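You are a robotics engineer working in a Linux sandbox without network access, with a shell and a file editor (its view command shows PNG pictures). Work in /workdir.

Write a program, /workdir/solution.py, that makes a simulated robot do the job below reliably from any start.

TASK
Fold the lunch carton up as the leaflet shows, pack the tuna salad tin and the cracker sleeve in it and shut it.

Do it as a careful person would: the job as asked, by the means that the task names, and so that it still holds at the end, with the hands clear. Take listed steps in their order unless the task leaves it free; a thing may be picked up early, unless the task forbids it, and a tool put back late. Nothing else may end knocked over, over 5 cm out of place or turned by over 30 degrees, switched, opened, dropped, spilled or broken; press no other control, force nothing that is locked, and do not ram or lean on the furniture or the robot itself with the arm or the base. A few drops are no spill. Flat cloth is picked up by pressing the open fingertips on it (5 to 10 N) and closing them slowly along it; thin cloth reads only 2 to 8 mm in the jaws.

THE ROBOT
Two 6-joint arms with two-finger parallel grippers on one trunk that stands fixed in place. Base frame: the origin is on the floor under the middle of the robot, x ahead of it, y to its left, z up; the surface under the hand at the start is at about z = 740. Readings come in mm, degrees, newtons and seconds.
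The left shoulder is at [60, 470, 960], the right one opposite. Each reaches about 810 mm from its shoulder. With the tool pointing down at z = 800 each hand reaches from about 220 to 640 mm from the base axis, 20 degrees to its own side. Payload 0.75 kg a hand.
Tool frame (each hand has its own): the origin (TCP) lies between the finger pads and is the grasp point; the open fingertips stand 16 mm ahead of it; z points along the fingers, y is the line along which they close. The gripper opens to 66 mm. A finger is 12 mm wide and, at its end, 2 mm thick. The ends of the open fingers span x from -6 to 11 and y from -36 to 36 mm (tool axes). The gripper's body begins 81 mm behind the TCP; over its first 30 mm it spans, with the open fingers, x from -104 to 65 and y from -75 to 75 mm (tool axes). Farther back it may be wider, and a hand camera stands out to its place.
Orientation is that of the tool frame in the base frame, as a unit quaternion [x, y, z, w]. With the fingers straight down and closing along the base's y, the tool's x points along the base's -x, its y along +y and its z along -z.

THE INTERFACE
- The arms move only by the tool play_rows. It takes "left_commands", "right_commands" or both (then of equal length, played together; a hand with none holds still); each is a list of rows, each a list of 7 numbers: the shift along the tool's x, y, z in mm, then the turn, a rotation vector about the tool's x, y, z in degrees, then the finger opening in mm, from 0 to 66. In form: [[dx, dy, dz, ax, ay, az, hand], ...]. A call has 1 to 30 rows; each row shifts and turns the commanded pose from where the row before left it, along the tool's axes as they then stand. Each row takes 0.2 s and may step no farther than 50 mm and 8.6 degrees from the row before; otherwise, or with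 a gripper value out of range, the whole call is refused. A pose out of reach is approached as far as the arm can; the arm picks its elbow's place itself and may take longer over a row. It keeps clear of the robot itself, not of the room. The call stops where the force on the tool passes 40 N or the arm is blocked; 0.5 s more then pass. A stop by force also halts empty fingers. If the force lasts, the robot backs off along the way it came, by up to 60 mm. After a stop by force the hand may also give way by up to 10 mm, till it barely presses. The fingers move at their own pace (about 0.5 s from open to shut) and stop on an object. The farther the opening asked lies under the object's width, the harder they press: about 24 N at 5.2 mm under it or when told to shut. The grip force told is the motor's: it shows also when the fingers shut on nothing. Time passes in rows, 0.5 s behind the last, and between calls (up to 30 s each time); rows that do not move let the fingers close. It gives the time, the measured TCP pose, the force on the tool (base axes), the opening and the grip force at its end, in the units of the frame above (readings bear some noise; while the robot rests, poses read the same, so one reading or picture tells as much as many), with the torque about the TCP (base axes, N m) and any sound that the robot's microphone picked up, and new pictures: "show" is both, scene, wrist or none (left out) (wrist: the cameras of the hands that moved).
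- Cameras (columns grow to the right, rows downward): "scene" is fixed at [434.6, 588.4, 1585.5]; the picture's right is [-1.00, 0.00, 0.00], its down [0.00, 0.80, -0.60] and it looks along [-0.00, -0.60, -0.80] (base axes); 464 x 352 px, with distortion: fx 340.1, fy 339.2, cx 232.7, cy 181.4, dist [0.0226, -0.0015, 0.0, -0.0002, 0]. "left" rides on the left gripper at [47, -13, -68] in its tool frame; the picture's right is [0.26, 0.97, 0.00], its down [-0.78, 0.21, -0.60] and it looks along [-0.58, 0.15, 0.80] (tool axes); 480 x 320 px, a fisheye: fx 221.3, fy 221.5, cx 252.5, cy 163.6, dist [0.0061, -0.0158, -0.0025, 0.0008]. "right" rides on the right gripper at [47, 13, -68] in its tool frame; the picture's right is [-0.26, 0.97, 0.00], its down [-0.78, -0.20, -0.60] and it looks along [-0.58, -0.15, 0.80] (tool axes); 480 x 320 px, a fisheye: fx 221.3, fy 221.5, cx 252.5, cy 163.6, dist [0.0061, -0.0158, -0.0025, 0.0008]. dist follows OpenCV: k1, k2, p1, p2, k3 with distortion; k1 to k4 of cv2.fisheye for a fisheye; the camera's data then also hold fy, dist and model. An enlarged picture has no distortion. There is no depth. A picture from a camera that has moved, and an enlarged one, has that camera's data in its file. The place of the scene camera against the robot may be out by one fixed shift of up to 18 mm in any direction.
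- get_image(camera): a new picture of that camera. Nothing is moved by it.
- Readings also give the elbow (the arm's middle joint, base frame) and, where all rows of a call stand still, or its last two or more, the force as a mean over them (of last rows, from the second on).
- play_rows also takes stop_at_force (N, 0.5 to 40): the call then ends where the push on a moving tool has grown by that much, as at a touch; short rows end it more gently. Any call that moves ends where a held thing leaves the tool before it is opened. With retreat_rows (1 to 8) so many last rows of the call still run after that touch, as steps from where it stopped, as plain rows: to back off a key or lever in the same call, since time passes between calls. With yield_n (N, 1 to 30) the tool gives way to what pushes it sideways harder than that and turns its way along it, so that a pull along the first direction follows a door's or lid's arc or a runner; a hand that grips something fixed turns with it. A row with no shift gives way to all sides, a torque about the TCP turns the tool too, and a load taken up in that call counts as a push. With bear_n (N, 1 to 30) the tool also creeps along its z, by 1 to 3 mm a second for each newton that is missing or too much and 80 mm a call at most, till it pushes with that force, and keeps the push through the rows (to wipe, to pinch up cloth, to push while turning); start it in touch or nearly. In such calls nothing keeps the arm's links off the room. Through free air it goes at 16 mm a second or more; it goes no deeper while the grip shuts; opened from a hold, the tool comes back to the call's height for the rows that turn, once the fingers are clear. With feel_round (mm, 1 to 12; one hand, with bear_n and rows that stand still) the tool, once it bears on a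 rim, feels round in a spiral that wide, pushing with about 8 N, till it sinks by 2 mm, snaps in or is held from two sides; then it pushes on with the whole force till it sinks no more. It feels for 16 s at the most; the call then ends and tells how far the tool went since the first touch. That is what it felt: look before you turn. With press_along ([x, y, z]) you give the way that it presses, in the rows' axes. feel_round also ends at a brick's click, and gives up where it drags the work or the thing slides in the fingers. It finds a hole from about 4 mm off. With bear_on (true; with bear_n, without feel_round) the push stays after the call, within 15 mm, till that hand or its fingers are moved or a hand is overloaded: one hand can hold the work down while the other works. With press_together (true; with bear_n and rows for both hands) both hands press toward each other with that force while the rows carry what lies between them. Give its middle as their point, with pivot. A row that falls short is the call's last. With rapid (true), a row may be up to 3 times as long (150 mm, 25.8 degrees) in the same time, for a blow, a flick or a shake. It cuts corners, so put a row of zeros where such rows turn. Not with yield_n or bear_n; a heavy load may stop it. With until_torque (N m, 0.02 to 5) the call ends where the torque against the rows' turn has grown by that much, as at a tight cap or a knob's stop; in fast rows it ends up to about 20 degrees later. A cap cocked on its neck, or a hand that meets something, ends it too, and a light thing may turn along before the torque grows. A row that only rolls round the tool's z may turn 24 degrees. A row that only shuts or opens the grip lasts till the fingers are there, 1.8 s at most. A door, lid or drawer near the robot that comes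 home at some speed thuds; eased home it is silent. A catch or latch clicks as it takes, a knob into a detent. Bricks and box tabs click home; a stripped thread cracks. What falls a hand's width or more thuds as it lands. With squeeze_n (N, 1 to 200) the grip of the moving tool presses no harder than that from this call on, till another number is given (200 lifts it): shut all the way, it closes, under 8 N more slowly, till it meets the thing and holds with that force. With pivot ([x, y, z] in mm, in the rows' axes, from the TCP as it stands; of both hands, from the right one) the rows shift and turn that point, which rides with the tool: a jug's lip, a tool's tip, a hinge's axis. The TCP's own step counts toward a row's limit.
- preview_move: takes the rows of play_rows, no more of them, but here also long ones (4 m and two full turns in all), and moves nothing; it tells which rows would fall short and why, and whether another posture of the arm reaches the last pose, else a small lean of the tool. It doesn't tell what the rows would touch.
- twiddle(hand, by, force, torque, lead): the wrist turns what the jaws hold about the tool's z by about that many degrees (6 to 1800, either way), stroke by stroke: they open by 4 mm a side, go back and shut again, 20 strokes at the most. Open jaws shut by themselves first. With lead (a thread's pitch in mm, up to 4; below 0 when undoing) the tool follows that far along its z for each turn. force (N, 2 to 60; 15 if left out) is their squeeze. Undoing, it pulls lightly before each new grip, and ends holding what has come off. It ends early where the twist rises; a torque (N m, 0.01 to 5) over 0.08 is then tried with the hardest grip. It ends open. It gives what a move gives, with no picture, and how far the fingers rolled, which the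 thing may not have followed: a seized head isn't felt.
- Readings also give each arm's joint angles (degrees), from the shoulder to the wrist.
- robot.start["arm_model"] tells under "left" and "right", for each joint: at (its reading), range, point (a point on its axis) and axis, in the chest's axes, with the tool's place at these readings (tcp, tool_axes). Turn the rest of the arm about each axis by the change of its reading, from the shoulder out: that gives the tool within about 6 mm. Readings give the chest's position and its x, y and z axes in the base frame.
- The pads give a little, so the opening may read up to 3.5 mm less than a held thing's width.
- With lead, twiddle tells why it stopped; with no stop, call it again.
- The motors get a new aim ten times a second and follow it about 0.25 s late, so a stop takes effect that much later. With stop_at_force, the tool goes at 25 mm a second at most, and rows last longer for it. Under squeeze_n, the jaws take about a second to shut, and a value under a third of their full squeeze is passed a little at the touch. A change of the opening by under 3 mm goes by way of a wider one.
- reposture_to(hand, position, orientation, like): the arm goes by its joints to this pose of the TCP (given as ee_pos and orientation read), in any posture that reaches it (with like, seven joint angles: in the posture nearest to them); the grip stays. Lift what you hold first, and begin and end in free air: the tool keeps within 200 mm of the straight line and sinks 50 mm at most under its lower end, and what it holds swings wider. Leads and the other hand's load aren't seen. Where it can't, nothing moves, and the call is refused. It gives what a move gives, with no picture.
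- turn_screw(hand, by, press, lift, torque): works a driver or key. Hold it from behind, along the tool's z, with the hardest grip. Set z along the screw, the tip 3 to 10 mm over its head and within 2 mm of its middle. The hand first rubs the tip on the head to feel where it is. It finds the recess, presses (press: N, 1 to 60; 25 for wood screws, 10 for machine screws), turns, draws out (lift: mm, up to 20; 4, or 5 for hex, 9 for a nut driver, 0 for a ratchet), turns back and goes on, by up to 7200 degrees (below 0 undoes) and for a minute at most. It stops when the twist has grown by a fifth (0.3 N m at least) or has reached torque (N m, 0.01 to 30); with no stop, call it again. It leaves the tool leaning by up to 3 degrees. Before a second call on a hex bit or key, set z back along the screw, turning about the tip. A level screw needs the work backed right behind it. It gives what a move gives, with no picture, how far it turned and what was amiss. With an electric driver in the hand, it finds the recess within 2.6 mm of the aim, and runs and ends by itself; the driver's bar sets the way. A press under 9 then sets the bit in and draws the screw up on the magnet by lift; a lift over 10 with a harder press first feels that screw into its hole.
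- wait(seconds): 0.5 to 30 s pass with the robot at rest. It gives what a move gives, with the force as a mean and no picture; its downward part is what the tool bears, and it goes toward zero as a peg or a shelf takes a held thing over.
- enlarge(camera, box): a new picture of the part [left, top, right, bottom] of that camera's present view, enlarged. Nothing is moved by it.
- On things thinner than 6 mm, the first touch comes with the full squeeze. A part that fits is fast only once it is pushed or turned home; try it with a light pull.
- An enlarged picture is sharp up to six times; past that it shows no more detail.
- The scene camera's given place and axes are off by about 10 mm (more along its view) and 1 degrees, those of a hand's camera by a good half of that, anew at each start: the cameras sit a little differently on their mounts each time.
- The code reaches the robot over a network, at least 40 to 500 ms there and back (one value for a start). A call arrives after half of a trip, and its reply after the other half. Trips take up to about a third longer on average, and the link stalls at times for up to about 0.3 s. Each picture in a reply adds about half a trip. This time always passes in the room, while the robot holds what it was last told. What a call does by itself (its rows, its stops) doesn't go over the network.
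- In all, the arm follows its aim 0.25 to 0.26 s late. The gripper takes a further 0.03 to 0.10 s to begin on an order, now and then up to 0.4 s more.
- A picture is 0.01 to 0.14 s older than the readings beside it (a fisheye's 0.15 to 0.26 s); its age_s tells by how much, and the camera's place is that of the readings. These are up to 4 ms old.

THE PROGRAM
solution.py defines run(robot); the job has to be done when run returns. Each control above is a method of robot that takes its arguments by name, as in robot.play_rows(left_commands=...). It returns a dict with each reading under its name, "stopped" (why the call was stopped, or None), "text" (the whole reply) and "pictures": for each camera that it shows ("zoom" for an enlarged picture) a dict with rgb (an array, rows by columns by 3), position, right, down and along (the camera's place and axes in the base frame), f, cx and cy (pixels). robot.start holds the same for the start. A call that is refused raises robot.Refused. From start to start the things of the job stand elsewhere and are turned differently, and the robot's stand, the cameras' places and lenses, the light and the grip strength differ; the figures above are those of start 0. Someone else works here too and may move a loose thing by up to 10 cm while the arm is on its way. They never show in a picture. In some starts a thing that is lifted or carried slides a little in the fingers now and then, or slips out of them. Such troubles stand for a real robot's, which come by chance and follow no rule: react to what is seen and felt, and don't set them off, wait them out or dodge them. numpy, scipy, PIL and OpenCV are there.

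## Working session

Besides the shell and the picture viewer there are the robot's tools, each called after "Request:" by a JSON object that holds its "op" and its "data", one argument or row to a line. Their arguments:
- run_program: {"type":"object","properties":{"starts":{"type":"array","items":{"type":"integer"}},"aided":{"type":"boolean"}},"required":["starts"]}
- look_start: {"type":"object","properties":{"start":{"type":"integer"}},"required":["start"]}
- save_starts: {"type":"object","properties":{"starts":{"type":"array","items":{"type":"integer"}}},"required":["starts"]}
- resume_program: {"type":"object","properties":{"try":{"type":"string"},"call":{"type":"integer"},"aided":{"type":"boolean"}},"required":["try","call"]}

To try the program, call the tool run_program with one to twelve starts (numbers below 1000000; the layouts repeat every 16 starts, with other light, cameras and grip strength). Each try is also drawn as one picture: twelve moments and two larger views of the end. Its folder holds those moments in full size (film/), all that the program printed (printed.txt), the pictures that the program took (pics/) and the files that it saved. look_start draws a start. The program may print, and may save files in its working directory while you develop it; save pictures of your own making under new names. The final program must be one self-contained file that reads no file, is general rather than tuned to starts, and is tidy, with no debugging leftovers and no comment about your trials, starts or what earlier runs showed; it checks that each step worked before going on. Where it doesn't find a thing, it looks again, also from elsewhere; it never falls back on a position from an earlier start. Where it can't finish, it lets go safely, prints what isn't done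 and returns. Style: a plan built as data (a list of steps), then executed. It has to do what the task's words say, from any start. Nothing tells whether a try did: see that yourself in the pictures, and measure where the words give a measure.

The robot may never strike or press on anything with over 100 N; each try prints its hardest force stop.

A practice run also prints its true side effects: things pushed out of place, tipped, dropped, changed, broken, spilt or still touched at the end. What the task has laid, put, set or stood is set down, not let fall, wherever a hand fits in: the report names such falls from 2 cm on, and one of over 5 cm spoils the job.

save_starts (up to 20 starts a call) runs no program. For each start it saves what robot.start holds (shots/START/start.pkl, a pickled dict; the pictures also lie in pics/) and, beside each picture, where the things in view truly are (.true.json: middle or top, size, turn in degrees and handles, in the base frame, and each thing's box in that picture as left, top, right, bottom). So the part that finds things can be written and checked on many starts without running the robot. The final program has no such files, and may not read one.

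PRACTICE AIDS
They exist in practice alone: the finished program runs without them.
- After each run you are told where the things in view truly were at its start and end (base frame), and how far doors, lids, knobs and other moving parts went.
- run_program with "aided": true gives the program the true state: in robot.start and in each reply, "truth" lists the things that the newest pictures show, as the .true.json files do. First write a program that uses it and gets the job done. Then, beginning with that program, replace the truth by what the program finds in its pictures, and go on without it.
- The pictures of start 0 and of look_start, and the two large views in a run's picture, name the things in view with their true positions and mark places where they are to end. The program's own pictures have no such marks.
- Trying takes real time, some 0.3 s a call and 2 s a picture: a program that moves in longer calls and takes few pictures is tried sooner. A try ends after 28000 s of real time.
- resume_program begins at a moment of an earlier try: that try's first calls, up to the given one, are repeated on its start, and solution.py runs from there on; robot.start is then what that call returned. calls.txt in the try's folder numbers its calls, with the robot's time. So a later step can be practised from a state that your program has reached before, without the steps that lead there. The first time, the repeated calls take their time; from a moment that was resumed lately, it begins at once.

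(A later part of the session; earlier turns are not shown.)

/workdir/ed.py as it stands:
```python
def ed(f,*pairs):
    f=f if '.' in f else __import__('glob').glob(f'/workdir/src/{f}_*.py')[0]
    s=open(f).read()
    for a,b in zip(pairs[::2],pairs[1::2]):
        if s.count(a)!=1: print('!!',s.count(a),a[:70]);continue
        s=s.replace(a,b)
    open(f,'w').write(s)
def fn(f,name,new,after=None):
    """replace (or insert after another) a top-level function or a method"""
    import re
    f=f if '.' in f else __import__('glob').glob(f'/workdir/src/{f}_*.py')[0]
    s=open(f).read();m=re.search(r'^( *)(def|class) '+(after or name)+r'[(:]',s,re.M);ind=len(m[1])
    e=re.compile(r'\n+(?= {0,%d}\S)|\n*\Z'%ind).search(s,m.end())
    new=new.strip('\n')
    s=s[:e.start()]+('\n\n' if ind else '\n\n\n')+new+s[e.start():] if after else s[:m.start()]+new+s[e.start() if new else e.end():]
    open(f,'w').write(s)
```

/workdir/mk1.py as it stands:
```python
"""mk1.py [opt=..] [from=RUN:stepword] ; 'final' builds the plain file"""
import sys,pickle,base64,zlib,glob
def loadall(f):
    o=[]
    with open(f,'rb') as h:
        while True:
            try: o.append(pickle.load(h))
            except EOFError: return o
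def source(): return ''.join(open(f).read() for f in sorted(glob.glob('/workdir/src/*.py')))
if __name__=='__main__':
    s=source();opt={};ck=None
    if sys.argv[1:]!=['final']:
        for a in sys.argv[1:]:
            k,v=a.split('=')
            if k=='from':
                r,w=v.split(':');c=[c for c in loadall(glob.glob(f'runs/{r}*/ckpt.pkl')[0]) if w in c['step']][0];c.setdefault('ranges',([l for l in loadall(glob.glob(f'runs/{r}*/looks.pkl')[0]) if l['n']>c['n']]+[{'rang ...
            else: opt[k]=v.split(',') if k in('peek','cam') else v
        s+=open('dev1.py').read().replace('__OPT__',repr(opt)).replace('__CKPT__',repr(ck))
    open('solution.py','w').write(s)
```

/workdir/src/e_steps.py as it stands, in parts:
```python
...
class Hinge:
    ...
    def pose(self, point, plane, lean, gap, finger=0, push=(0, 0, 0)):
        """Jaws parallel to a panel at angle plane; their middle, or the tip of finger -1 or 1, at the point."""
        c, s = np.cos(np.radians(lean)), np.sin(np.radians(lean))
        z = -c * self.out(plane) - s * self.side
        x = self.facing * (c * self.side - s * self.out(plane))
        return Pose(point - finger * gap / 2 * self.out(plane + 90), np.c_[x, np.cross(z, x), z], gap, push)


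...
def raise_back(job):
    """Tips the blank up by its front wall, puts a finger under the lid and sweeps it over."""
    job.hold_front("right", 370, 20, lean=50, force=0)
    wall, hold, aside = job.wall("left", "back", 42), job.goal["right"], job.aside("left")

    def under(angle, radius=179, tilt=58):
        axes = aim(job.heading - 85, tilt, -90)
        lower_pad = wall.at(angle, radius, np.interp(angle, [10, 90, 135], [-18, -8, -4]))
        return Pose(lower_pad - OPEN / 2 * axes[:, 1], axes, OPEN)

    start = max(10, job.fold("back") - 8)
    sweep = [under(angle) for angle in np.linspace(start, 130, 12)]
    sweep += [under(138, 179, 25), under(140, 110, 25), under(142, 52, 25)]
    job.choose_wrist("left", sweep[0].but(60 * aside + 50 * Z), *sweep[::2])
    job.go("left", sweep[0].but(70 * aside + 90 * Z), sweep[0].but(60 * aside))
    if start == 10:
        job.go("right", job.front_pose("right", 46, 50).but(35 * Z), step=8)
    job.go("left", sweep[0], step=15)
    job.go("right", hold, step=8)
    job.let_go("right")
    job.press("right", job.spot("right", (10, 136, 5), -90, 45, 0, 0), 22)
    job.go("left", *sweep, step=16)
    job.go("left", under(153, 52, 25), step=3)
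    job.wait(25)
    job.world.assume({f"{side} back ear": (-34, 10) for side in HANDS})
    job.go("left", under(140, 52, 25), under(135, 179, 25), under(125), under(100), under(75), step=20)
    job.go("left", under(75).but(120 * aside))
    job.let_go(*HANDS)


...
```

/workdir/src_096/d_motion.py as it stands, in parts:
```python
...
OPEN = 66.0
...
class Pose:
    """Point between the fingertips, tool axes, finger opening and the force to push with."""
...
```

View /workdir/v/m.png

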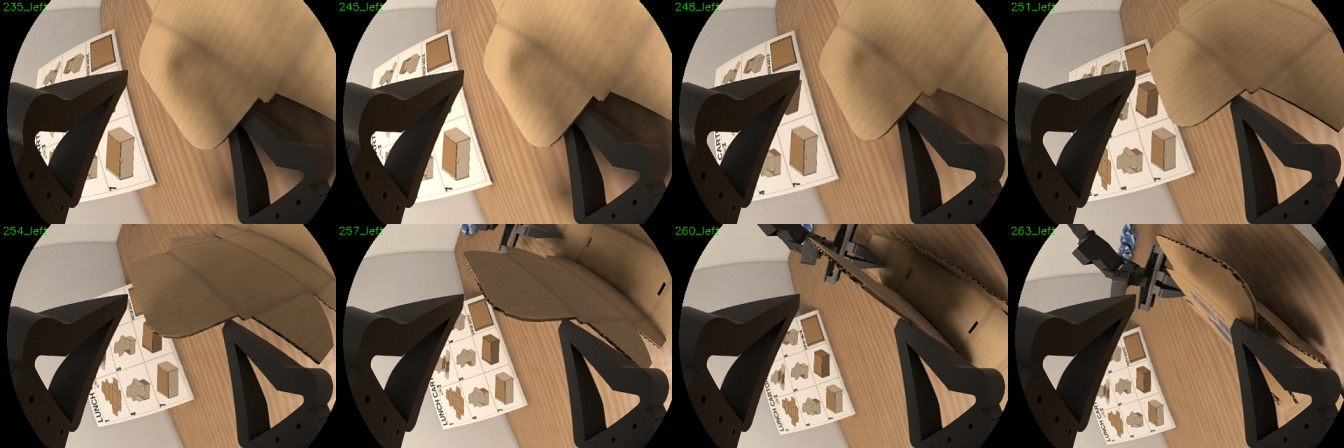

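```bash
cd /workdir; python3 - <<'E'
from ed import *
ed('e','''        return Pose(lower_pad - OPEN / 2 * axes[:, 1], axes, OPEN)
''','''        sway = np.interp(angle, [10, 35, 110, 138], [0, 18, 18, 0]) * aside
        return Pose(lower_pad - sway - OPEN / 2 * axes[:, 1], axes, OPEN)
''','puts a finger under the lid and sweeps it over."""','puts a finger under the lid and sweeps it over, following its sway."""')
E
cat dry1.py | head -30; for a in 382,0,0,0 382,40,0,40; do python3 dry1.py $a w | tail -8 | cut -c1-160; done
```

```text
"""dry1.py x,y,yaw,middle"""
import sys,mk1
exec(compile(mk1.source(),'sol','exec'))
np.set_printoptions(precision=0,suppress=True,linewidth=200)
G={};exec(open('geo.py').read().replace("src/d_motion.py","d_motion_old.py"),G);worst={};c0=eval(sys.argv[1])
def where():
    f=sys._getframe(2)
    while f.f_code.co_name in ('play','move','mv','go','settle','braced','play_rows','audit','set'): f=f.f_back
    return f'{STEP} {f.f_code.co_name}:{f.f_lineno-f.f_code.co_firstlineno}'
def audit(s,hs):
    if 'w' in sys.argv: return
    PP={}
    for h in HANDS:
        t,R=forward(h,job.aimed[h] if h in job.holds else s.q[h])[:2];PP[h]=G['parts'](h,Pose(t+R@FINGERTIP,R,s.g[h]))
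    o=[('table',h,n,P[:,2].min()-740,22) for h in hs for n,P in PP[h].items() if n[0] not in 'tf']
    o+=[('stand',h,n,np.linalg.norm(np.maximum(abs(P)-[150,200,890],0),axis=1).min(),50) for h in hs for n,P in PP[h].items()]
    L,R=[np.vstack(list(PP[h].values()))[::7] for h in HANDS]
    o+=[('hands','','',G['cKDTree'](R).query(L,distance_upper_bound=30)[0].min(),20)]
    R,S=panel_frames(job.world.state[FOLDS],*carton_frame(job.world.state));w=where()
    for h in hs:
        for n,P in PP[h].items():
            if n[0] in 'tf' and not FAST[0]: continue
            for j in range(len(NAMES)):
                L=(P[::3]-S[j])@R[j];o.append(('card',h,n[0].replace('t','f')+'/'+NAMES[j],np.hypot(G['DIST'][j][blank_cells(L)],np.maximum(abs(L[:,2]-1.45)-1.45,0)).min(),5))
    for *k,v,lim in o:
        k=(w,*k)
        if v<min(lim,worst.get(k,99)): worst[k]=v
class Fake:
    class Refused(Exception): pass
    def __init__(s):
WRIST 8 raise_side:18 r err 2 j3:30 41/12/23 99/15/-37 140/48/-83
WRIST 9 grip:3 l err 0 j1:33 -13/69/64 63/-3/76 132/-68/86
WRIST 9 travel:5 l err 0 j1:40 131/-64/90 56/6/76 -13/69/64
WRIST 11 raise_side:17 l err 2 j3:30 -141/53/84 -102/15/39 -41/12/-23
WRIST 11 raise_side:18 l err 2 j3:30 -41/12/-23 -99/15/37 -140/48/83
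WRIST 17 fold_wing:8 r err 3 j1:28 -120/-46/-96 -72/4/-101 -43/71/-77
WRIST 18 fold_wing:8 l err 2 j1:35 -61/48/-78 -106/-4/-82 -135/-66/-106
ok 848.0000000000299
WRIST 9 grip:3 l err 0 j4:36 -14/67/69 62/-4/81 131/-69/91
WRIST 9 travel:5 l err 0 j1:43 131/-65/95 55/4/81 -14/67/69
WRIST 11 raise_side:17 l err 1 j2:32 -135/56/86 -108/19/49 -58/12/-2
WRIST 11 raise_side:18 l err 2 j2:32 -58/12/-2 -104/18/45 -135/52/84
WRIST 12 roll_side:24 l err 4 j1:29 39/-35/82 15/6/106 21/53/106
WRIST 17 fold_wing:8 r err 3 j1:28 -120/-46/-96 -72/4/-101 -43/71/-77
WRIST 18 fold_wing:8 l err 2 j1:35 -61/48/-78 -106/-4/-82 -135/-66/-106
ok 850.2000000000302
```

```bash
cd /workdir; timeout 550 python3 dry1.py 382,0,0,0 | grep -E "raise_back|^ok" | cut -c1-170; python3 mk1.py final; python3 -m pyflakes solution.py 2>/dev/null; awk 'length>120' solution.py | wc -l; grep -n "scene" solution.py
```

```text
WRIST 3 raise_back:17 r err 0 j1:33 -105/-48/49 -76/-40/8 -43/-46/-36
WRIST 3 raise_back:19 r err 0 j1:32 -43/-46/-36 -76/-40/8 -105/-48/49
WRIST 3 raise_back:22 l err 7 j1:19 -97/34/33 -75/9/-7 -10/29/-70
WRIST 3 raise_back:26 l err 5 j1:34 -10/28/-71 -30/13/-58 -84/23/8
ok 848.0000000000299
CLOSE 3 raise_back:17 | stand r hous 47
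0
239:# base; the scene camera's error; the carton's x, y and heading; and the angle of every crease.
339:    if view.camera == "scene":
972:    views = [job.view(camera) for camera in ("scene", *HANDS)]
```

Request:
{"op": "run_program", "data": {
  "starts": [110,111,112,113,114,115,116,117,118,119,120,121]
}}

```text
start 110: the program ran to its end; ended at 1063 s after 610 calls; force stops 0; side effects: none; picture: runs/101_start110/film.png
truly, at the start (base frame, mm): lunch carton middle [362.0, -36.0, 741.0], turned -112.0 degrees; tuna salad tin middle [430.0, 333.0, 749.0], turned -121.0 degrees; lunch carton inside top [366.0, -37.0, 743.0], turned -112.0 degrees; cracker sleeve middle [376.0, -348.0, 749.0], turned -109.0 degrees; lunch carton right inner wall middle [294.0, -207.0, 741.0], turned to -0.0 degrees (shut 90.0, open 0.0); lunch carton right wall top middle [307.0, -175.0, 741.0], turned to -0.0 degrees (shut 90.0, open 0.0); lunch carton right back ear middle [398.0, -159.0, 741.0], turned to 0.0 degrees (shut 90.0, open 0.0); lunch carton right outer wall middle [320.0, -143.0, 741.0], turned to -0.0 degrees (shut 90.0, open 0.0); lunch carton right lid wing middle [475.0, -183.0, 741.0], turned to 0.0 degrees (shut 90.0, open 0.0); lunch carton left front ear middle [327.0, 88.0, 741.0], turned to -0.0 degrees (shut 90.0, open 0.0); lunch carton right front ear middle [252.0, -101.0, 741.0], turned to -0.0 degrees (shut 90.0, open 0.0); lunch carton left outer wall middle [405.0, 71.0, 741.0], turned to -0.0 degrees (shut 90.0, open 0.0); lunch carton left wall top middle [418.0, 103.0, 741.0], turned to -0.0 degrees (shut 90.0, open 0.0); lunch carton left inner wall middle [430.0, 135.0, 741.0], turned to -0.0 degrees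 (shut 90.0, open 0.0); lunch carton back wall middle [437.0, -66.0, 741.0], turned to -0.0 degrees (shut 90.0, open 0.0); lunch carton front wall middle [288.0, -6.0, 741.0], turned to 0.0 degrees (shut 90.0, open 0.0)
truly, at the end (base frame, mm): lunch carton right wall top middle [346.0, -58.0, 804.0], turned to 94.7 degrees (shut 90.0, open 0.0); lunch carton left wall top middle [349.0, 102.0, 804.0], turned to 93.5 degrees (shut 90.0, open 0.0); lunch carton right lid wing middle [348.0, -49.0, 781.0], turned to 92.3 degrees (shut 90.0, open 0.0); lunch carton left lid wing middle [350.0, 93.0, 781.0], turned to 91.5 degrees (shut 90.0, open 0.0); lunch carton right outer wall middle [346.0, -61.0, 773.0], turned to 89.6 degrees (shut 90.0, open 0.0); lunch carton left outer wall middle [349.0, 106.0, 773.0], turned to 89.6 degrees (shut 90.0, open 0.0); lunch carton right inner wall middle [346.0, -54.0, 773.0], turned to 84.6 degrees (shut 90.0, open 0.0); lunch carton left inner wall middle [349.0, 98.0, 773.0], turned to 85.8 degrees (shut 90.0, open 0.0); lunch carton lid middle [348.0, 22.0, 804.0], turned to 89.9 degrees (shut 90.0, open 0.0); lunch carton tuck flap middle [301.0, 23.0, 775.0], turned to 89.4 degrees (shut 90.0, open 0.0); lunch carton front wall middle [296.0, 23.0, 773.0], turned to 84.9 degrees (shut 90.0, open 0.0); lunch carton back wall middle [396.0, 21.0, 773.0], turned to 91.2 degrees (shut 90.0, open 0.0)
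truly, parts that move: lunch carton right inner wall turns from 90 (shut) to 0 (open) degrees: -0 at the start, -0.1 to 113.4 on the way, 84.6 at the end; lunch carton right wall top turns from 90 (shut) to 0 (open) degrees: -0 at the start, -0 to 96.8 on the way, 94.7 at the end; lunch carton right back ear turns from 90 (shut) to 0 (open) degrees: 0 at the start, -13.7 to 140.1 on the way, 89.4 at the end; lunch carton right outer wall turns from 90 (shut) to 0 (open) degrees: -0 at the start, -0.1 to 90.5 on the way, 89.6 at the end; lunch carton right lid wing turns from 90 (shut) to 0 (open) degrees: 0 at the start, -0.1 to 172 on the way, 92.3 at the end; lunch carton left front ear turns from 90 (shut) to 0 (open) degrees: -0 at the start, -27.9 to 172 on the way, 89.4 at the end; lunch carton right front ear turns from 90 (shut) to 0 (open) degrees: -0 at the start, -27.9 to 172 on the way, 89.4 at the end; lunch carton left outer wall turns from 90 (shut) to 0 (open) degrees: -0 at the start, -0 to 90.5 on the way, 89.6 at the end
The carton is folded, packed and shut.

start 111: the program ran to its end; ended at 1181 s after 605 calls; force stops 0; side effects: none; picture: runs/101_start111/film.png
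truly, at the start (base frame, mm): lunch carton middle [332.0, 60.0, 741.0], turned -68.0 degrees; tuna salad tin middle [404.0, 354.0, 749.0], turned -53.0 degrees; lunch carton inside top [336.0, 62.0, 743.0], turned -68.0 degrees; cracker sleeve middle [383.0, -319.0, 749.0], turned -56.0 degrees; lunch carton right outer wall middle [376.0, -46.0, 741.0], turned to -0.0 degrees (shut 90.0, open 0.0); lunch carton right wall top middle [389.0, -78.0, 741.0], turned to -0.0 degrees (shut 90.0, open 0.0); lunch carton right front ear middle [298.0, -63.0, 741.0], turned to -0.0 degrees (shut 90.0, open 0.0); lunch carton right inner wall middle [402.0, -110.0, 741.0], turned to -0.0 degrees (shut 90.0, open 0.0); lunch carton right back ear middle [444.0, -3.0, 741.0], turned to 0.0 degrees (shut 90.0, open 0.0); lunch carton front wall middle [258.0, 30.0, 741.0], turned to 0.0 degrees (shut 90.0, open 0.0); lunch carton back wall middle [407.0, 91.0, 741.0], turned to -0.0 degrees (shut 90.0, open 0.0); lunch carton right lid wing middle [516.0, 33.0, 741.0], turned to 0.0 degrees (shut 90.0, open 0.0); lunch carton left back ear middle [367.0, 184.0, 741.0], turned to 0.0 degrees (shut 90.0, open 0.0); lunch carton left lid wing middle [443.0, 208.0, 741.0], turned to 0.0 degrees (shut 90.0, open 0.0); lunch carton lid middle [480.0, 121.0, 741.0], turned to -0.0 degrees (shut 90.0, open 0.0); lunch carton left front ear middle [221.0, 124.0, 741.0], turned to -0.0 degrees (shut 90.0, open 0.0)
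truly, at the end (base frame, mm): lunch carton right wall top middle [353.0, -57.0, 804.0], turned to 94.8 degrees (shut 90.0, open 0.0); lunch carton left wall top middle [359.0, 104.0, 804.0], turned to 93.9 degrees (shut 90.0, open 0.0); lunch carton right lid wing middle [354.0, -47.0, 781.0], turned to 93.2 degrees (shut 90.0, open 0.0); lunch carton right outer wall middle [353.0, -60.0, 773.0], turned to 89.6 degrees (shut 90.0, open 0.0); lunch carton left lid wing middle [360.0, 94.0, 781.0], turned to 93.1 degrees (shut 90.0, open 0.0); lunch carton right inner wall middle [353.0, -53.0, 773.0], turned to 84.5 degrees (shut 90.0, open 0.0); lunch carton left outer wall middle [359.0, 107.0, 773.0], turned to 89.6 degrees (shut 90.0, open 0.0); lunch carton left inner wall middle [359.0, 100.0, 773.0], turned to 85.4 degrees (shut 90.0, open 0.0); lunch carton lid middle [356.0, 23.0, 803.0], turned to 90.1 degrees (shut 90.0, open 0.0); lunch carton tuck flap middle [309.0, 25.0, 774.0], turned to 89.4 degrees (shut 90.0, open 0.0); lunch carton front wall middle [305.0, 25.0, 773.0], turned to 86.5 degrees (shut 90.0, open 0.0); lunch carton back wall middle [404.0, 22.0, 773.0], turned to 91.2 degrees (shut 90.0, open 0.0)
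truly, parts that move: lunch carton right outer wall turns from 90 (shut) to 0 (open) degrees: -0 at the start, -0.2 to 90.5 on the way, 89.6 at the end; lunch carton right wall top turns from 90 (shut) to 0 (open) degrees: -0 at the start, -0 to 95.9 on the way, 94.8 at the end; lunch carton right front ear turns from 90 (shut) to 0 (open) degrees: -0 at the start, -26.7 to 172 on the way, 89.4 at the end; lunch carton right inner wall turns from 90 (shut) to 0 (open) degrees: -0 at the start, -0 to 113 on the way, 84.5 at the end; lunch carton right back ear turns from 90 (shut) to 0 (open) degrees: 0 at the start, -14.4 to 138.2 on the way, 89.4 at the end; lunch carton front wall turns from 90 (shut) to 0 (open) degrees: 0 at the start, 0 to 146 on the way, 86.5 at the end; lunch carton back wall turns from 90 (shut) to 0 (open) degrees: -0 at the start, -0 to 143.1 on the way, 91.2 at the end; lunch carton right lid wing turns from 90 (shut) to 0 (open) degrees: 0 at the start, 0 to 172 on the way, 93.2 at the end
The carton is folded, packed and shut.

start 112: the program ran to its end; ended at 1355 s after 656 calls; force stops 0; side effects: none; picture: runs/101_start112/film.png
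truly, at the start (base frame, mm): lunch carton middle [382.0, -1.0, 741.0], turned -92.0 degrees; tuna salad tin middle [433.0, 342.0, 749.0], turned -69.0 degrees; lunch carton inside top [386.0, -1.0, 743.0], turned -92.0 degrees; cracker sleeve middle [360.0, -313.0, 749.0], turned -81.0 degrees; lunch carton left inner wall middle [388.0, 182.0, 741.0], turned to -0.0 degrees (shut 90.0, open 0.0); lunch carton left wall top middle [387.0, 148.0, 741.0], turned to -0.0 degrees (shut 90.0, open 0.0); lunch carton left outer wall middle [386.0, 114.0, 741.0], turned to -0.0 degrees (shut 90.0, open 0.0); lunch carton right wall top middle [377.0, -151.0, 741.0], turned to -0.0 degrees (shut 90.0, open 0.0); lunch carton right front ear middle [300.0, -100.0, 741.0], turned to -0.0 degrees (shut 90.0, open 0.0); lunch carton right inner wall middle [376.0, -185.0, 741.0], turned to -0.0 degrees (shut 90.0, open 0.0); lunch carton right outer wall middle [378.0, -116.0, 741.0], turned to -0.0 degrees (shut 90.0, open 0.0); lunch carton left front ear middle [306.0, 102.0, 741.0], turned to -0.0 degrees (shut 90.0, open 0.0); lunch carton left back ear middle [464.0, 97.0, 741.0], turned to 0.0 degrees (shut 90.0, open 0.0); lunch carton right back ear middle [458.0, -105.0, 741.0], turned to 0.0 degrees (shut 90.0, open 0.0); lunch carton front wall middle [302.0, 1.0, 741.0], turned to 0.0 degrees (shut 90.0, open 0.0); lunch carton left lid wing middle [544.0, 88.0, 741.0], turned to 0.0 degrees (shut 90.0, open 0.0)
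truly, at the end (base frame, mm): lunch carton right wall top middle [349.0, -62.0, 804.0], turned to 94.8 degrees (shut 90.0, open 0.0); lunch carton left wall top middle [353.0, 98.0, 804.0], turned to 93.5 degrees (shut 90.0, open 0.0); lunch carton right lid wing middle [351.0, -52.0, 779.0], turned to 93.5 degrees (shut 90.0, open 0.0); lunch carton right outer wall middle [349.0, -65.0, 773.0], turned to 89.6 degrees (shut 90.0, open 0.0); lunch carton left lid wing middle [355.0, 88.0, 779.0], turned to 94.6 degrees (shut 90.0, open 0.0); lunch carton right inner wall middle [349.0, -58.0, 773.0], turned to 84.6 degrees (shut 90.0, open 0.0); lunch carton left outer wall middle [353.0, 102.0, 773.0], turned to 89.6 degrees (shut 90.0, open 0.0); lunch carton left inner wall middle [353.0, 95.0, 773.0], turned to 85.9 degrees (shut 90.0, open 0.0); lunch carton lid middle [351.0, 18.0, 802.0], turned to 91.6 degrees (shut 90.0, open 0.0); lunch carton tuck flap middle [305.0, 19.0, 772.0], turned to 87.9 degrees (shut 90.0, open 0.0); lunch carton front wall middle [299.0, 20.0, 773.0], turned to 84.9 degrees (shut 90.0, open 0.0); lunch carton back wall middle [399.0, 17.0, 773.0], turned to 91.2 degrees (shut 90.0, open 0.0)
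truly, parts that move: lunch carton left inner wall turns from 90 (shut) to 0 (open) degrees: -0 at the start, -0.1 to 112.6 on the way, 85.9 at the end; lunch carton left wall top turns from 90 (shut) to 0 (open) degrees: -0 at the start, -0 to 94.3 on the way, 93.5 at the end; lunch carton left outer wall turns from 90 (shut) to 0 (open) degrees: -0 at the start, -0 to 90.5 on the way, 89.6 at the end; lunch carton right wall top turns from 90 (shut) to 0 (open) degrees: -0 at the start, -0.3 to 98.2 on the way, 94.8 at the end; lunch carton right front ear turns from 90 (shut) to 0 (open) degrees: -0 at the start, -24.7 to 172 on the way, 89.4 at the end; lunch carton right inner wall turns from 90 (shut) to 0 (open) degrees: -0 at the start, -0.2 to 113.2 on the way, 84.6 at the end; lunch carton right outer wall turns from 90 (shut) to 0 (open) degrees: -0 at the start, -0.2 to 90.5 on the way, 89.6 at the end; lunch carton left front ear turns from 90 (shut) to 0 (open) degrees: -0 at the start, -24.7 to 172 on the way, 89.4 at the end
Trying to raise the front wall: the front wall stays flat
The carton is folded, packed and shut.

start 113: the program ran to its end; ended at 1210 s after 611 calls; force stops 0; side effects: none; picture: runs/101_start113/film.png
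truly, at the start (base frame, mm): lunch carton middle [364.0, 51.0, 741.0], turned -83.0 degrees; tuna salad tin middle [411.0, 305.0, 749.0], turned -104.0 degrees; lunch carton inside top [368.0, 51.0, 743.0], turned -83.0 degrees; cracker sleeve middle [437.0, -295.0, 749.0], turned -99.0 degrees; lunch carton right wall top middle [381.0, -98.0, 741.0], turned to -0.0 degrees (shut 90.0, open 0.0); lunch carton right inner wall middle [385.0, -132.0, 741.0], turned to -0.0 degrees (shut 90.0, open 0.0); lunch carton right outer wall middle [377.0, -63.0, 741.0], turned to -0.0 degrees (shut 90.0, open 0.0); lunch carton right front ear middle [297.0, -59.0, 741.0], turned to -0.0 degrees (shut 90.0, open 0.0); lunch carton left outer wall middle [350.0, 165.0, 741.0], turned to -0.0 degrees (shut 90.0, open 0.0); lunch carton left front ear middle [273.0, 142.0, 741.0], turned to -0.0 degrees (shut 90.0, open 0.0); lunch carton left wall top middle [346.0, 200.0, 741.0], turned to -0.0 degrees (shut 90.0, open 0.0); lunch carton left inner wall middle [342.0, 233.0, 741.0], turned to -0.0 degrees (shut 90.0, open 0.0); lunch carton left back ear middle [430.0, 161.0, 741.0], turned to 0.0 degrees (shut 90.0, open 0.0); lunch carton front wall middle [284.0, 41.0, 741.0], turned to 0.0 degrees (shut 90.0, open 0.0); lunch carton right back ear middle [454.0, -40.0, 741.0], turned to 0.0 degrees (shut 90.0, open 0.0); lunch carton back wall middle [444.0, 60.0, 741.0], turned to -0.0 degrees (shut 90.0, open 0.0)
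truly, at the end (base frame, mm): lunch carton right wall top middle [352.0, -63.0, 804.0], turned to 94.2 degrees (shut 90.0, open 0.0); lunch carton left wall top middle [354.0, 97.0, 804.0], turned to 93.8 degrees (shut 90.0, open 0.0); lunch carton right lid wing middle [354.0, -54.0, 780.0], turned to 94.1 degrees (shut 90.0, open 0.0); lunch carton left lid wing middle [355.0, 88.0, 780.0], turned to 93.2 degrees (shut 90.0, open 0.0); lunch carton right outer wall middle [352.0, -67.0, 773.0], turned to 89.6 degrees (shut 90.0, open 0.0); lunch carton left outer wall middle [354.0, 100.0, 773.0], turned to 89.6 degrees (shut 90.0, open 0.0); lunch carton right inner wall middle [352.0, -60.0, 773.0], turned to 85.1 degrees (shut 90.0, open 0.0); lunch carton left inner wall middle [354.0, 93.0, 773.0], turned to 85.5 degrees (shut 90.0, open 0.0); lunch carton lid middle [353.0, 17.0, 803.0], turned to 90.9 degrees (shut 90.0, open 0.0); lunch carton tuck flap middle [306.0, 17.0, 773.0], turned to 88.6 degrees (shut 90.0, open 0.0); lunch carton front wall middle [301.0, 17.0, 773.0], turned to 84.9 degrees (shut 90.0, open 0.0); lunch carton back wall middle [401.0, 16.0, 773.0], turned to 91.2 degrees (shut 90.0, open 0.0)
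truly, parts that move: lunch carton right wall top turns from 90 (shut) to 0 (open) degrees: -0 at the start, -0 to 98.2 on the way, 94.2 at the end; lunch carton right inner wall turns from 90 (shut) to 0 (open) degrees: -0 at the start, -0 to 113.9 on the way, 85.1 at the end; lunch carton right outer wall turns from 90 (shut) to 0 (open) degrees: -0 at the start, -0.1 to 90.5 on the way, 89.6 at the end; lunch carton right front ear turns from 90 (shut) to 0 (open) degrees: -0 at the start, -27.9 to 172 on the way, 89.4 at the end; lunch carton left outer wall turns from 90 (shut) to 0 (open) degrees: -0 at the start, -0 to 90.5 on the way, 89.6 at the end; lunch carton left front ear turns from 90 (shut) to 0 (open) degrees: -0 at the start, -27.9 to 172 on the way, 89.5 at the end; lunch carton left wall top turns from 90 (shut) to 0 (open) degrees: -0 at the start, -0 to 94.7 on the way, 93.8 at the end; lunch carton left inner wall turns from 90 (shut) to 0 (open) degrees: -0 at the start, -0 to 112.6 on the way, 85.5 at the end
The carton is folded, packed and shut.

start 114: the program ran to its end; ended at 1093 s after 623 calls; force stops 0; side effects: none; picture: runs/101_start114/film.png
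truly, at the start (base frame, mm): lunch carton middle [345.0, -27.0, 741.0], turned -118.0 degrees; tuna salad tin middle [333.0, 303.0, 749.0], turned -82.0 degrees; lunch carton inside top [348.0, -28.0, 743.0], turned -118.0 degrees; cracker sleeve middle [445.0, -318.0, 749.0], turned -93.0 degrees; lunch carton right lid wing middle [442.0, -184.0, 741.0], turned to 0.0 degrees (shut 90.0, open 0.0); lunch carton left front ear middle [322.0, 100.0, 741.0], turned to -0.0 degrees (shut 90.0, open 0.0); lunch carton right back ear middle [368.0, -153.0, 741.0], turned to 0.0 degrees (shut 90.0, open 0.0); lunch carton left wall top middle [414.0, 106.0, 741.0], turned to -0.0 degrees (shut 90.0, open 0.0); lunch carton left outer wall middle [398.0, 75.0, 741.0], turned to -0.0 degrees (shut 90.0, open 0.0); lunch carton left inner wall middle [430.0, 136.0, 741.0], turned to -0.0 degrees (shut 90.0, open 0.0); lunch carton front wall middle [274.0, 11.0, 741.0], turned to 0.0 degrees (shut 90.0, open 0.0); lunch carton right wall top middle [275.0, -159.0, 741.0], turned to -0.0 degrees (shut 90.0, open 0.0); lunch carton right inner wall middle [259.0, -189.0, 741.0], turned to -0.0 degrees (shut 90.0, open 0.0); lunch carton right outer wall middle [291.0, -128.0, 741.0], turned to -0.0 degrees (shut 90.0, open 0.0); lunch carton lid middle [486.0, -100.0, 741.0], turned to -0.0 degrees (shut 90.0, open 0.0); lunch carton back wall middle [416.0, -64.0, 741.0], turned to -0.0 degrees (shut 90.0, open 0.0)
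truly, at the end (base frame, mm): lunch carton left wall top middle [354.0, 103.0, 804.0], turned to 94.4 degrees (shut 90.0, open 0.0); lunch carton right wall top middle [347.0, -58.0, 804.0], turned to 94.8 degrees (shut 90.0, open 0.0); lunch carton left lid wing middle [355.0, 93.0, 779.0], turned to 91.9 degrees (shut 90.0, open 0.0); lunch carton right lid wing middle [349.0, -49.0, 779.0], turned to 92.5 degrees (shut 90.0, open 0.0); lunch carton left outer wall middle [354.0, 106.0, 773.0], turned to 89.6 degrees (shut 90.0, open 0.0); lunch carton right outer wall middle [347.0, -61.0, 773.0], turned to 89.6 degrees (shut 90.0, open 0.0); lunch carton left inner wall middle [354.0, 99.0, 773.0], turned to 84.9 degrees (shut 90.0, open 0.0); lunch carton right inner wall middle [347.0, -54.0, 773.0], turned to 84.6 degrees (shut 90.0, open 0.0); lunch carton lid middle [351.0, 22.0, 802.0], turned to 91.6 degrees (shut 90.0, open 0.0); lunch carton front wall middle [299.0, 25.0, 773.0], turned to 86.0 degrees (shut 90.0, open 0.0); lunch carton back wall middle [399.0, 20.0, 773.0], turned to 91.2 degrees (shut 90.0, open 0.0)
truly, parts that move: lunch carton right lid wing turns from 90 (shut) to 0 (open) degrees: 0 at the start, -1.1 to 172 on the way, 92.5 at the end; lunch carton left front ear turns from 90 (shut) to 0 (open) degrees: -0 at the start, -27.9 to 172 on the way, 89.4 at the end; lunch carton right back ear turns from 90 (shut) to 0 (open) degrees: 0 at the start, -13.2 to 138 on the way, 89.4 at the end; lunch carton left wall top turns from 90 (shut) to 0 (open) degrees: -0 at the start, -0 to 95 on the way, 94.4 at the end; lunch carton left outer wall turns from 90 (shut) to 0 (open) degrees: -0 at the start, -0 to 90.5 on the way,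 89.6 at the end; lunch carton left inner wall turns from 90 (shut) to 0 (open) degrees: -0 at the start, -0 to 112.9 on the way, 84.9 at the end; lunch carton front wall turns from 90 (shut) to 0 (open) degrees: 0 at the start, 0 to 146.4 on the way, 86 at the end; lunch carton right wall top turns from 90 (shut) to 0 (open) degrees: -0 at the start, -0 to 95.3 on the way, 94.8 at the end
Trying to roll the left inner wall in: the left inner crease stands at 28 degrees
The carton is folded, packed and shut.

start 115: the program ran to its end; ended at 1167 s after 605 calls; force stops 0; side effects: none; picture: runs/101_start115/film.png
truly, at the start (base frame, mm): lunch carton middle [340.0, 69.0, 741.0], turned -68.0 degrees; tuna salad tin middle [415.0, 351.0, 749.0], turned -63.0 degrees; lunch carton inside top [343.0, 70.0, 743.0], turned -68.0 degrees; cracker sleeve middle [293.0, -229.0, 749.0], turned -82.0 degrees; lunch carton left lid wing middle [451.0, 216.0, 741.0], turned to 0.0 degrees (shut 90.0, open 0.0); lunch carton left back ear middle [375.0, 192.0, 741.0], turned to 0.0 degrees (shut 90.0, open 0.0); lunch carton right front ear middle [305.0, -55.0, 741.0], turned to -0.0 degrees (shut 90.0, open 0.0); lunch carton right wall top middle [396.0, -70.0, 741.0], turned to -0.0 degrees (shut 90.0, open 0.0); lunch carton right outer wall middle [383.0, -38.0, 741.0], turned to -0.0 degrees (shut 90.0, open 0.0); lunch carton right inner wall middle [409.0, -102.0, 741.0], turned to -0.0 degrees (shut 90.0, open 0.0); lunch carton left outer wall middle [296.0, 175.0, 741.0], turned to -0.0 degrees (shut 90.0, open 0.0); lunch carton lid middle [487.0, 129.0, 741.0], turned to -0.0 degrees (shut 90.0, open 0.0); lunch carton left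 wall top middle [283.0, 207.0, 741.0], turned to -0.0 degrees (shut 90.0, open 0.0); lunch carton back wall middle [414.0, 99.0, 741.0], turned to -0.0 degrees (shut 90.0, open 0.0); lunch carton left inner wall middle [270.0, 239.0, 741.0], turned to -0.0 degrees (shut 90.0, open 0.0); lunch carton right back ear middle [451.0, 4.0, 741.0], turned to 0.0 degrees (shut 90.0, open 0.0)
truly, at the end (base frame, mm): lunch carton right wall top middle [341.0, -63.0, 804.0], turned to 94.5 degrees (shut 90.0, open 0.0); lunch carton left wall top middle [344.0, 98.0, 804.0], turned to 94.4 degrees (shut 90.0, open 0.0); lunch carton right lid wing middle [343.0, -53.0, 779.0], turned to 93.0 degrees (shut 90.0, open 0.0); lunch carton right outer wall middle [341.0, -66.0, 773.0], turned to 89.6 degrees (shut 90.0, open 0.0); lunch carton right inner wall middle [341.0, -59.0, 773.0], turned to 84.9 degrees (shut 90.0, open 0.0); lunch carton left lid wing middle [346.0, 88.0, 779.0], turned to 92.6 degrees (shut 90.0, open 0.0); lunch carton left outer wall middle [345.0, 101.0, 773.0], turned to 89.6 degrees (shut 90.0, open 0.0); lunch carton left inner wall middle [344.0, 94.0, 773.0], turned to 84.9 degrees (shut 90.0, open 0.0); lunch carton lid middle [343.0, 17.0, 802.0], turned to 91.6 degrees (shut 90.0, open 0.0); lunch carton tuck flap middle [296.0, 18.0, 772.0], turned to 88.0 degrees (shut 90.0, open 0.0); lunch carton front wall middle [292.0, 19.0, 773.0], turned to 87.6 degrees (shut 90.0, open 0.0); lunch carton back wall middle [391.0, 16.0, 773.0], turned to 91.2 degrees (shut 90.0, open 0.0)
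truly, parts that move: lunch carton left lid wing turns from 90 (shut) to 0 (open) degrees: 0 at the start, -1.2 to 172 on the way, 92.6 at the end; lunch carton left back ear turns from 90 (shut) to 0 (open) degrees: 0 at the start, -12.5 to 133.4 on the way, 89.4 at the end; lunch carton right front ear turns from 90 (shut) to 0 (open) degrees: -0 at the start, -23.3 to 172 on the way, 89.4 at the end; lunch carton right wall top turns from 90 (shut) to 0 (open) degrees: -0 at the start, -0 to 95.1 on the way, 94.5 at the end; lunch carton right outer wall turns from 90 (shut) to 0 (open) degrees: -0 at the start, -0.2 to 90.6 on the way, 89.6 at the end; lunch carton right inner wall turns from 90 (shut) to 0 (open) degrees: -0 at the start, -0 to 114.3 on the way, 84.9 at the end; lunch carton left outer wall turns from 90 (shut) to 0 (open) degrees: -0 at the start, -0.1 to 90.5 on the way, 89.6 at the end; lunch carton lid turns from 90 (shut) to 0 (open) degrees: -0 at the start, -4.4 to 91.6 on the way, 91.6 at the end
The carton is folded, packed and shut.

start 116: the program ran to its end; ended at 1120 s after 611 calls; force stops 0; side effects: none; picture: runs/101_start116/film.png
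truly, at the start (base frame, mm): lunch carton middle [354.0, -33.0, 741.0], turned -53.0 degrees; tuna salad tin middle [357.0, 306.0, 749.0], turned -102.0 degrees; lunch carton inside top [357.0, -31.0, 743.0], turned -53.0 degrees; cracker sleeve middle [389.0, -297.0, 749.0], turned -64.0 degrees; lunch carton left lid wing middle [424.0, 138.0, 741.0], turned to 0.0 degrees (shut 90.0, open 0.0); lunch carton left back ear middle [356.0, 95.0, 741.0], turned to 0.0 degrees (shut 90.0, open 0.0); lunch carton left wall top middle [264.0, 86.0, 741.0], turned to -0.0 degrees (shut 90.0, open 0.0); lunch carton left inner wall middle [244.0, 113.0, 741.0], turned to -0.0 degrees (shut 90.0, open 0.0); lunch carton left outer wall middle [285.0, 58.0, 741.0], turned to -0.0 degrees (shut 90.0, open 0.0); lunch carton lid middle [482.0, 63.0, 741.0], turned to -0.0 degrees (shut 90.0, open 0.0); lunch carton back wall middle [419.0, 15.0, 741.0], turned to -0.0 degrees (shut 90.0, open 0.0); lunch carton tuck flap middle [542.0, 108.0, 741.0], turned to -0.0 degrees (shut 90.0, open 0.0); lunch carton right front ear middle [352.0, -162.0, 741.0], turned to -0.0 degrees (shut 90.0, open 0.0); lunch carton right wall top middle [444.0, -153.0, 741.0], turned to -0.0 degrees (shut 90.0, open 0.0); lunch carton right outer wall middle [423.0, -125.0, 741.0], turned to -0.0 degrees (shut 90.0, open 0.0); lunch carton right inner wall middle [465.0, -180.0, 741.0], turned to -0.0 degrees (shut 90.0, open 0.0)
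truly, at the end (base frame, mm): lunch carton left wall top middle [352.0, 101.0, 804.0], turned to 94.2 degrees (shut 90.0, open 0.0); lunch carton right wall top middle [350.0, -59.0, 804.0], turned to 94.8 degrees (shut 90.0, open 0.0); lunch carton left lid wing middle [354.0, 92.0, 779.0], turned to 92.6 degrees (shut 90.0, open 0.0); lunch carton left outer wall middle [352.0, 104.0, 773.0], turned to 89.6 degrees (shut 90.0, open 0.0); lunch carton right lid wing middle [352.0, -50.0, 779.0], turned to 93.1 degrees (shut 90.0, open 0.0); lunch carton left inner wall middle [352.0, 97.0, 773.0], turned to 85.1 degrees (shut 90.0, open 0.0); lunch carton right outer wall middle [350.0, -63.0, 773.0], turned to 89.6 degrees (shut 90.0, open 0.0); lunch carton right inner wall middle [350.0, -56.0, 773.0], turned to 84.6 degrees (shut 90.0, open 0.0); lunch carton lid middle [351.0, 21.0, 802.0], turned to 91.6 degrees (shut 90.0, open 0.0); lunch carton front wall middle [300.0, 21.0, 773.0], turned to 87.5 degrees (shut 90.0, open 0.0); lunch carton back wall middle [399.0, 20.0, 773.0], turned to 91.2 degrees (shut 90.0, open 0.0)
truly, parts that move: lunch carton left lid wing turns from 90 (shut) to 0 (open) degrees: 0 at the start, -1 to 172 on the way, 92.6 at the end; lunch carton left back ear turns from 90 (shut) to 0 (open) degrees: 0 at the start, -11 to 136.6 on the way, 89.4 at the end; lunch carton left wall top turns from 90 (shut) to 0 (open) degrees: -0 at the start, -0 to 94.7 on the way, 94.2 at the end; lunch carton left inner wall turns from 90 (shut) to 0 (open) degrees: -0 at the start, -0 to 112.8 on the way, 85.1 at the end; lunch carton left outer wall turns from 90 (shut) to 0 (open) degrees: -0 at the start, -0 to 90.5 on the way, 89.6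 at the end; lunch carton lid turns from 90 (shut) to 0 (open) degrees: -0 at the start, -5.2 to 91.6 on the way, 91.6 at the end; lunch carton back wall turns from 90 (shut) to 0 (open) degrees: -0 at the start, -0 to 141.5 on the way, 91.2 at the end; lunch carton tuck flap turns from 90 (shut) to 0 (open) degrees: -0 at the start, -0 to 120.1 on the way, 88 at the end
The carton is folded, packed and shut.

start 117: the program ran to its end; ended at 1124 s after 634 calls; force stops 0; side effects: none; picture: runs/101_start117/film.png
truly, at the start (base frame, mm): lunch carton middle [360.0, -26.0, 741.0], turned -74.0 degrees; tuna salad tin middle [408.0, 353.0, 749.0], turned -119.0 degrees; lunch carton inside top [364.0, -25.0, 743.0], turned -74.0 degrees; cracker sleeve middle [294.0, -309.0, 749.0], turned -97.0 degrees; lunch carton left wall top middle [319.0, 118.0, 741.0], turned to -0.0 degrees (shut 90.0, open 0.0); lunch carton left outer wall middle [328.0, 85.0, 741.0], turned to -0.0 degrees (shut 90.0, open 0.0); lunch carton left inner wall middle [309.0, 151.0, 741.0], turned to -0.0 degrees (shut 90.0, open 0.0); lunch carton right wall top middle [402.0, -170.0, 741.0], turned to -0.0 degrees (shut 90.0, open 0.0); lunch carton right inner wall middle [412.0, -202.0, 741.0], turned to -0.0 degrees (shut 90.0, open 0.0); lunch carton right outer wall middle [393.0, -136.0, 741.0], turned to -0.0 degrees (shut 90.0, open 0.0); lunch carton right front ear middle [313.0, -145.0, 741.0], turned to -0.0 degrees (shut 90.0, open 0.0); lunch carton left back ear middle [408.0, 94.0, 741.0], turned to 0.0 degrees (shut 90.0, open 0.0); lunch carton left front ear middle [256.0, 49.0, 741.0], turned to -0.0 degrees (shut 90.0, open 0.0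); lunch carton right back ear middle [465.0, -101.0, 741.0], turned to 0.0 degrees (shut 90.0, open 0.0); lunch carton left lid wing middle [487.0, 110.0, 741.0], turned to 0.0 degrees (shut 90.0, open 0.0); lunch carton back wall middle [438.0, -3.0, 741.0], turned to -0.0 degrees (shut 90.0, open 0.0)
truly, at the end (base frame, mm): lunch carton right wall top middle [346.0, -62.0, 804.0], turned to 94.8 degrees (shut 90.0, open 0.0); lunch carton left wall top middle [348.0, 98.0, 804.0], turned to 91.9 degrees (shut 90.0, open 0.0); lunch carton right lid wing middle [348.0, -53.0, 779.0], turned to 92.6 degrees (shut 90.0, open 0.0); lunch carton left lid wing middle [350.0, 89.0, 779.0], turned to 92.2 degrees (shut 90.0, open 0.0); lunch carton right outer wall middle [346.0, -65.0, 773.0], turned to 89.6 degrees (shut 90.0, open 0.0); lunch carton left outer wall middle [348.0, 102.0, 773.0], turned to 89.6 degrees (shut 90.0, open 0.0); lunch carton right inner wall middle [346.0, -58.0, 773.0], turned to 84.6 degrees (shut 90.0, open 0.0); lunch carton left inner wall middle [348.0, 95.0, 774.0], turned to 87.5 degrees (shut 90.0, open 0.0); lunch carton lid middle [347.0, 18.0, 802.0], turned to 91.6 degrees (shut 90.0, open 0.0); lunch carton tuck flap middle [300.0, 19.0, 772.0], turned to 88.0 degrees (shut 90.0, open 0.0); lunch carton front wall middle [296.0, 19.0, 773.0], turned to 87.4 degrees (shut 90.0, open 0.0); lunch carton back wall middle [395.0, 17.0, 773.0], turned to 91.2 degrees (shut 90.0, open 0.0)
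truly, parts that move: lunch carton left wall top turns from 90 (shut) to 0 (open) degrees: -0 at the start, -0 to 92.6 on the way, 91.9 at the end; lunch carton left outer wall turns from 90 (shut) to 0 (open) degrees: -0 at the start, -0 to 90.5 on the way, 89.6 at the end; lunch carton left inner wall turns from 90 (shut) to 0 (open) degrees: -0 at the start, -0.1 to 112.5 on the way, 87.5 at the end; lunch carton right wall top turns from 90 (shut) to 0 (open) degrees: -0 at the start, -0.6 to 94.9 on the way, 94.8 at the end; lunch carton right inner wall turns from 90 (shut) to 0 (open) degrees: -0 at the start, -0.4 to 113.1 on the way, 84.6 at the end; lunch carton right outer wall turns from 90 (shut) to 0 (open) degrees: -0 at the start, -0.2 to 90.5 on the way, 89.6 at the end; lunch carton right front ear turns from 90 (shut) to 0 (open) degrees: -0 at the start, -29.6 to 172 on the way, 89.4 at the end; lunch carton left back ear turns from 90 (shut) to 0 (open) degrees: 0 at the start, -12 to 135.7 on the way, 89.4 at the end
Trying to roll the right inner wall in: a pose was out of reach
The carton is folded, packed and shut.

start 118: the program ran to its end; ended at 1150 s after 612 calls; force stops 0; side effects: none; picture: runs/101_start118/film.png
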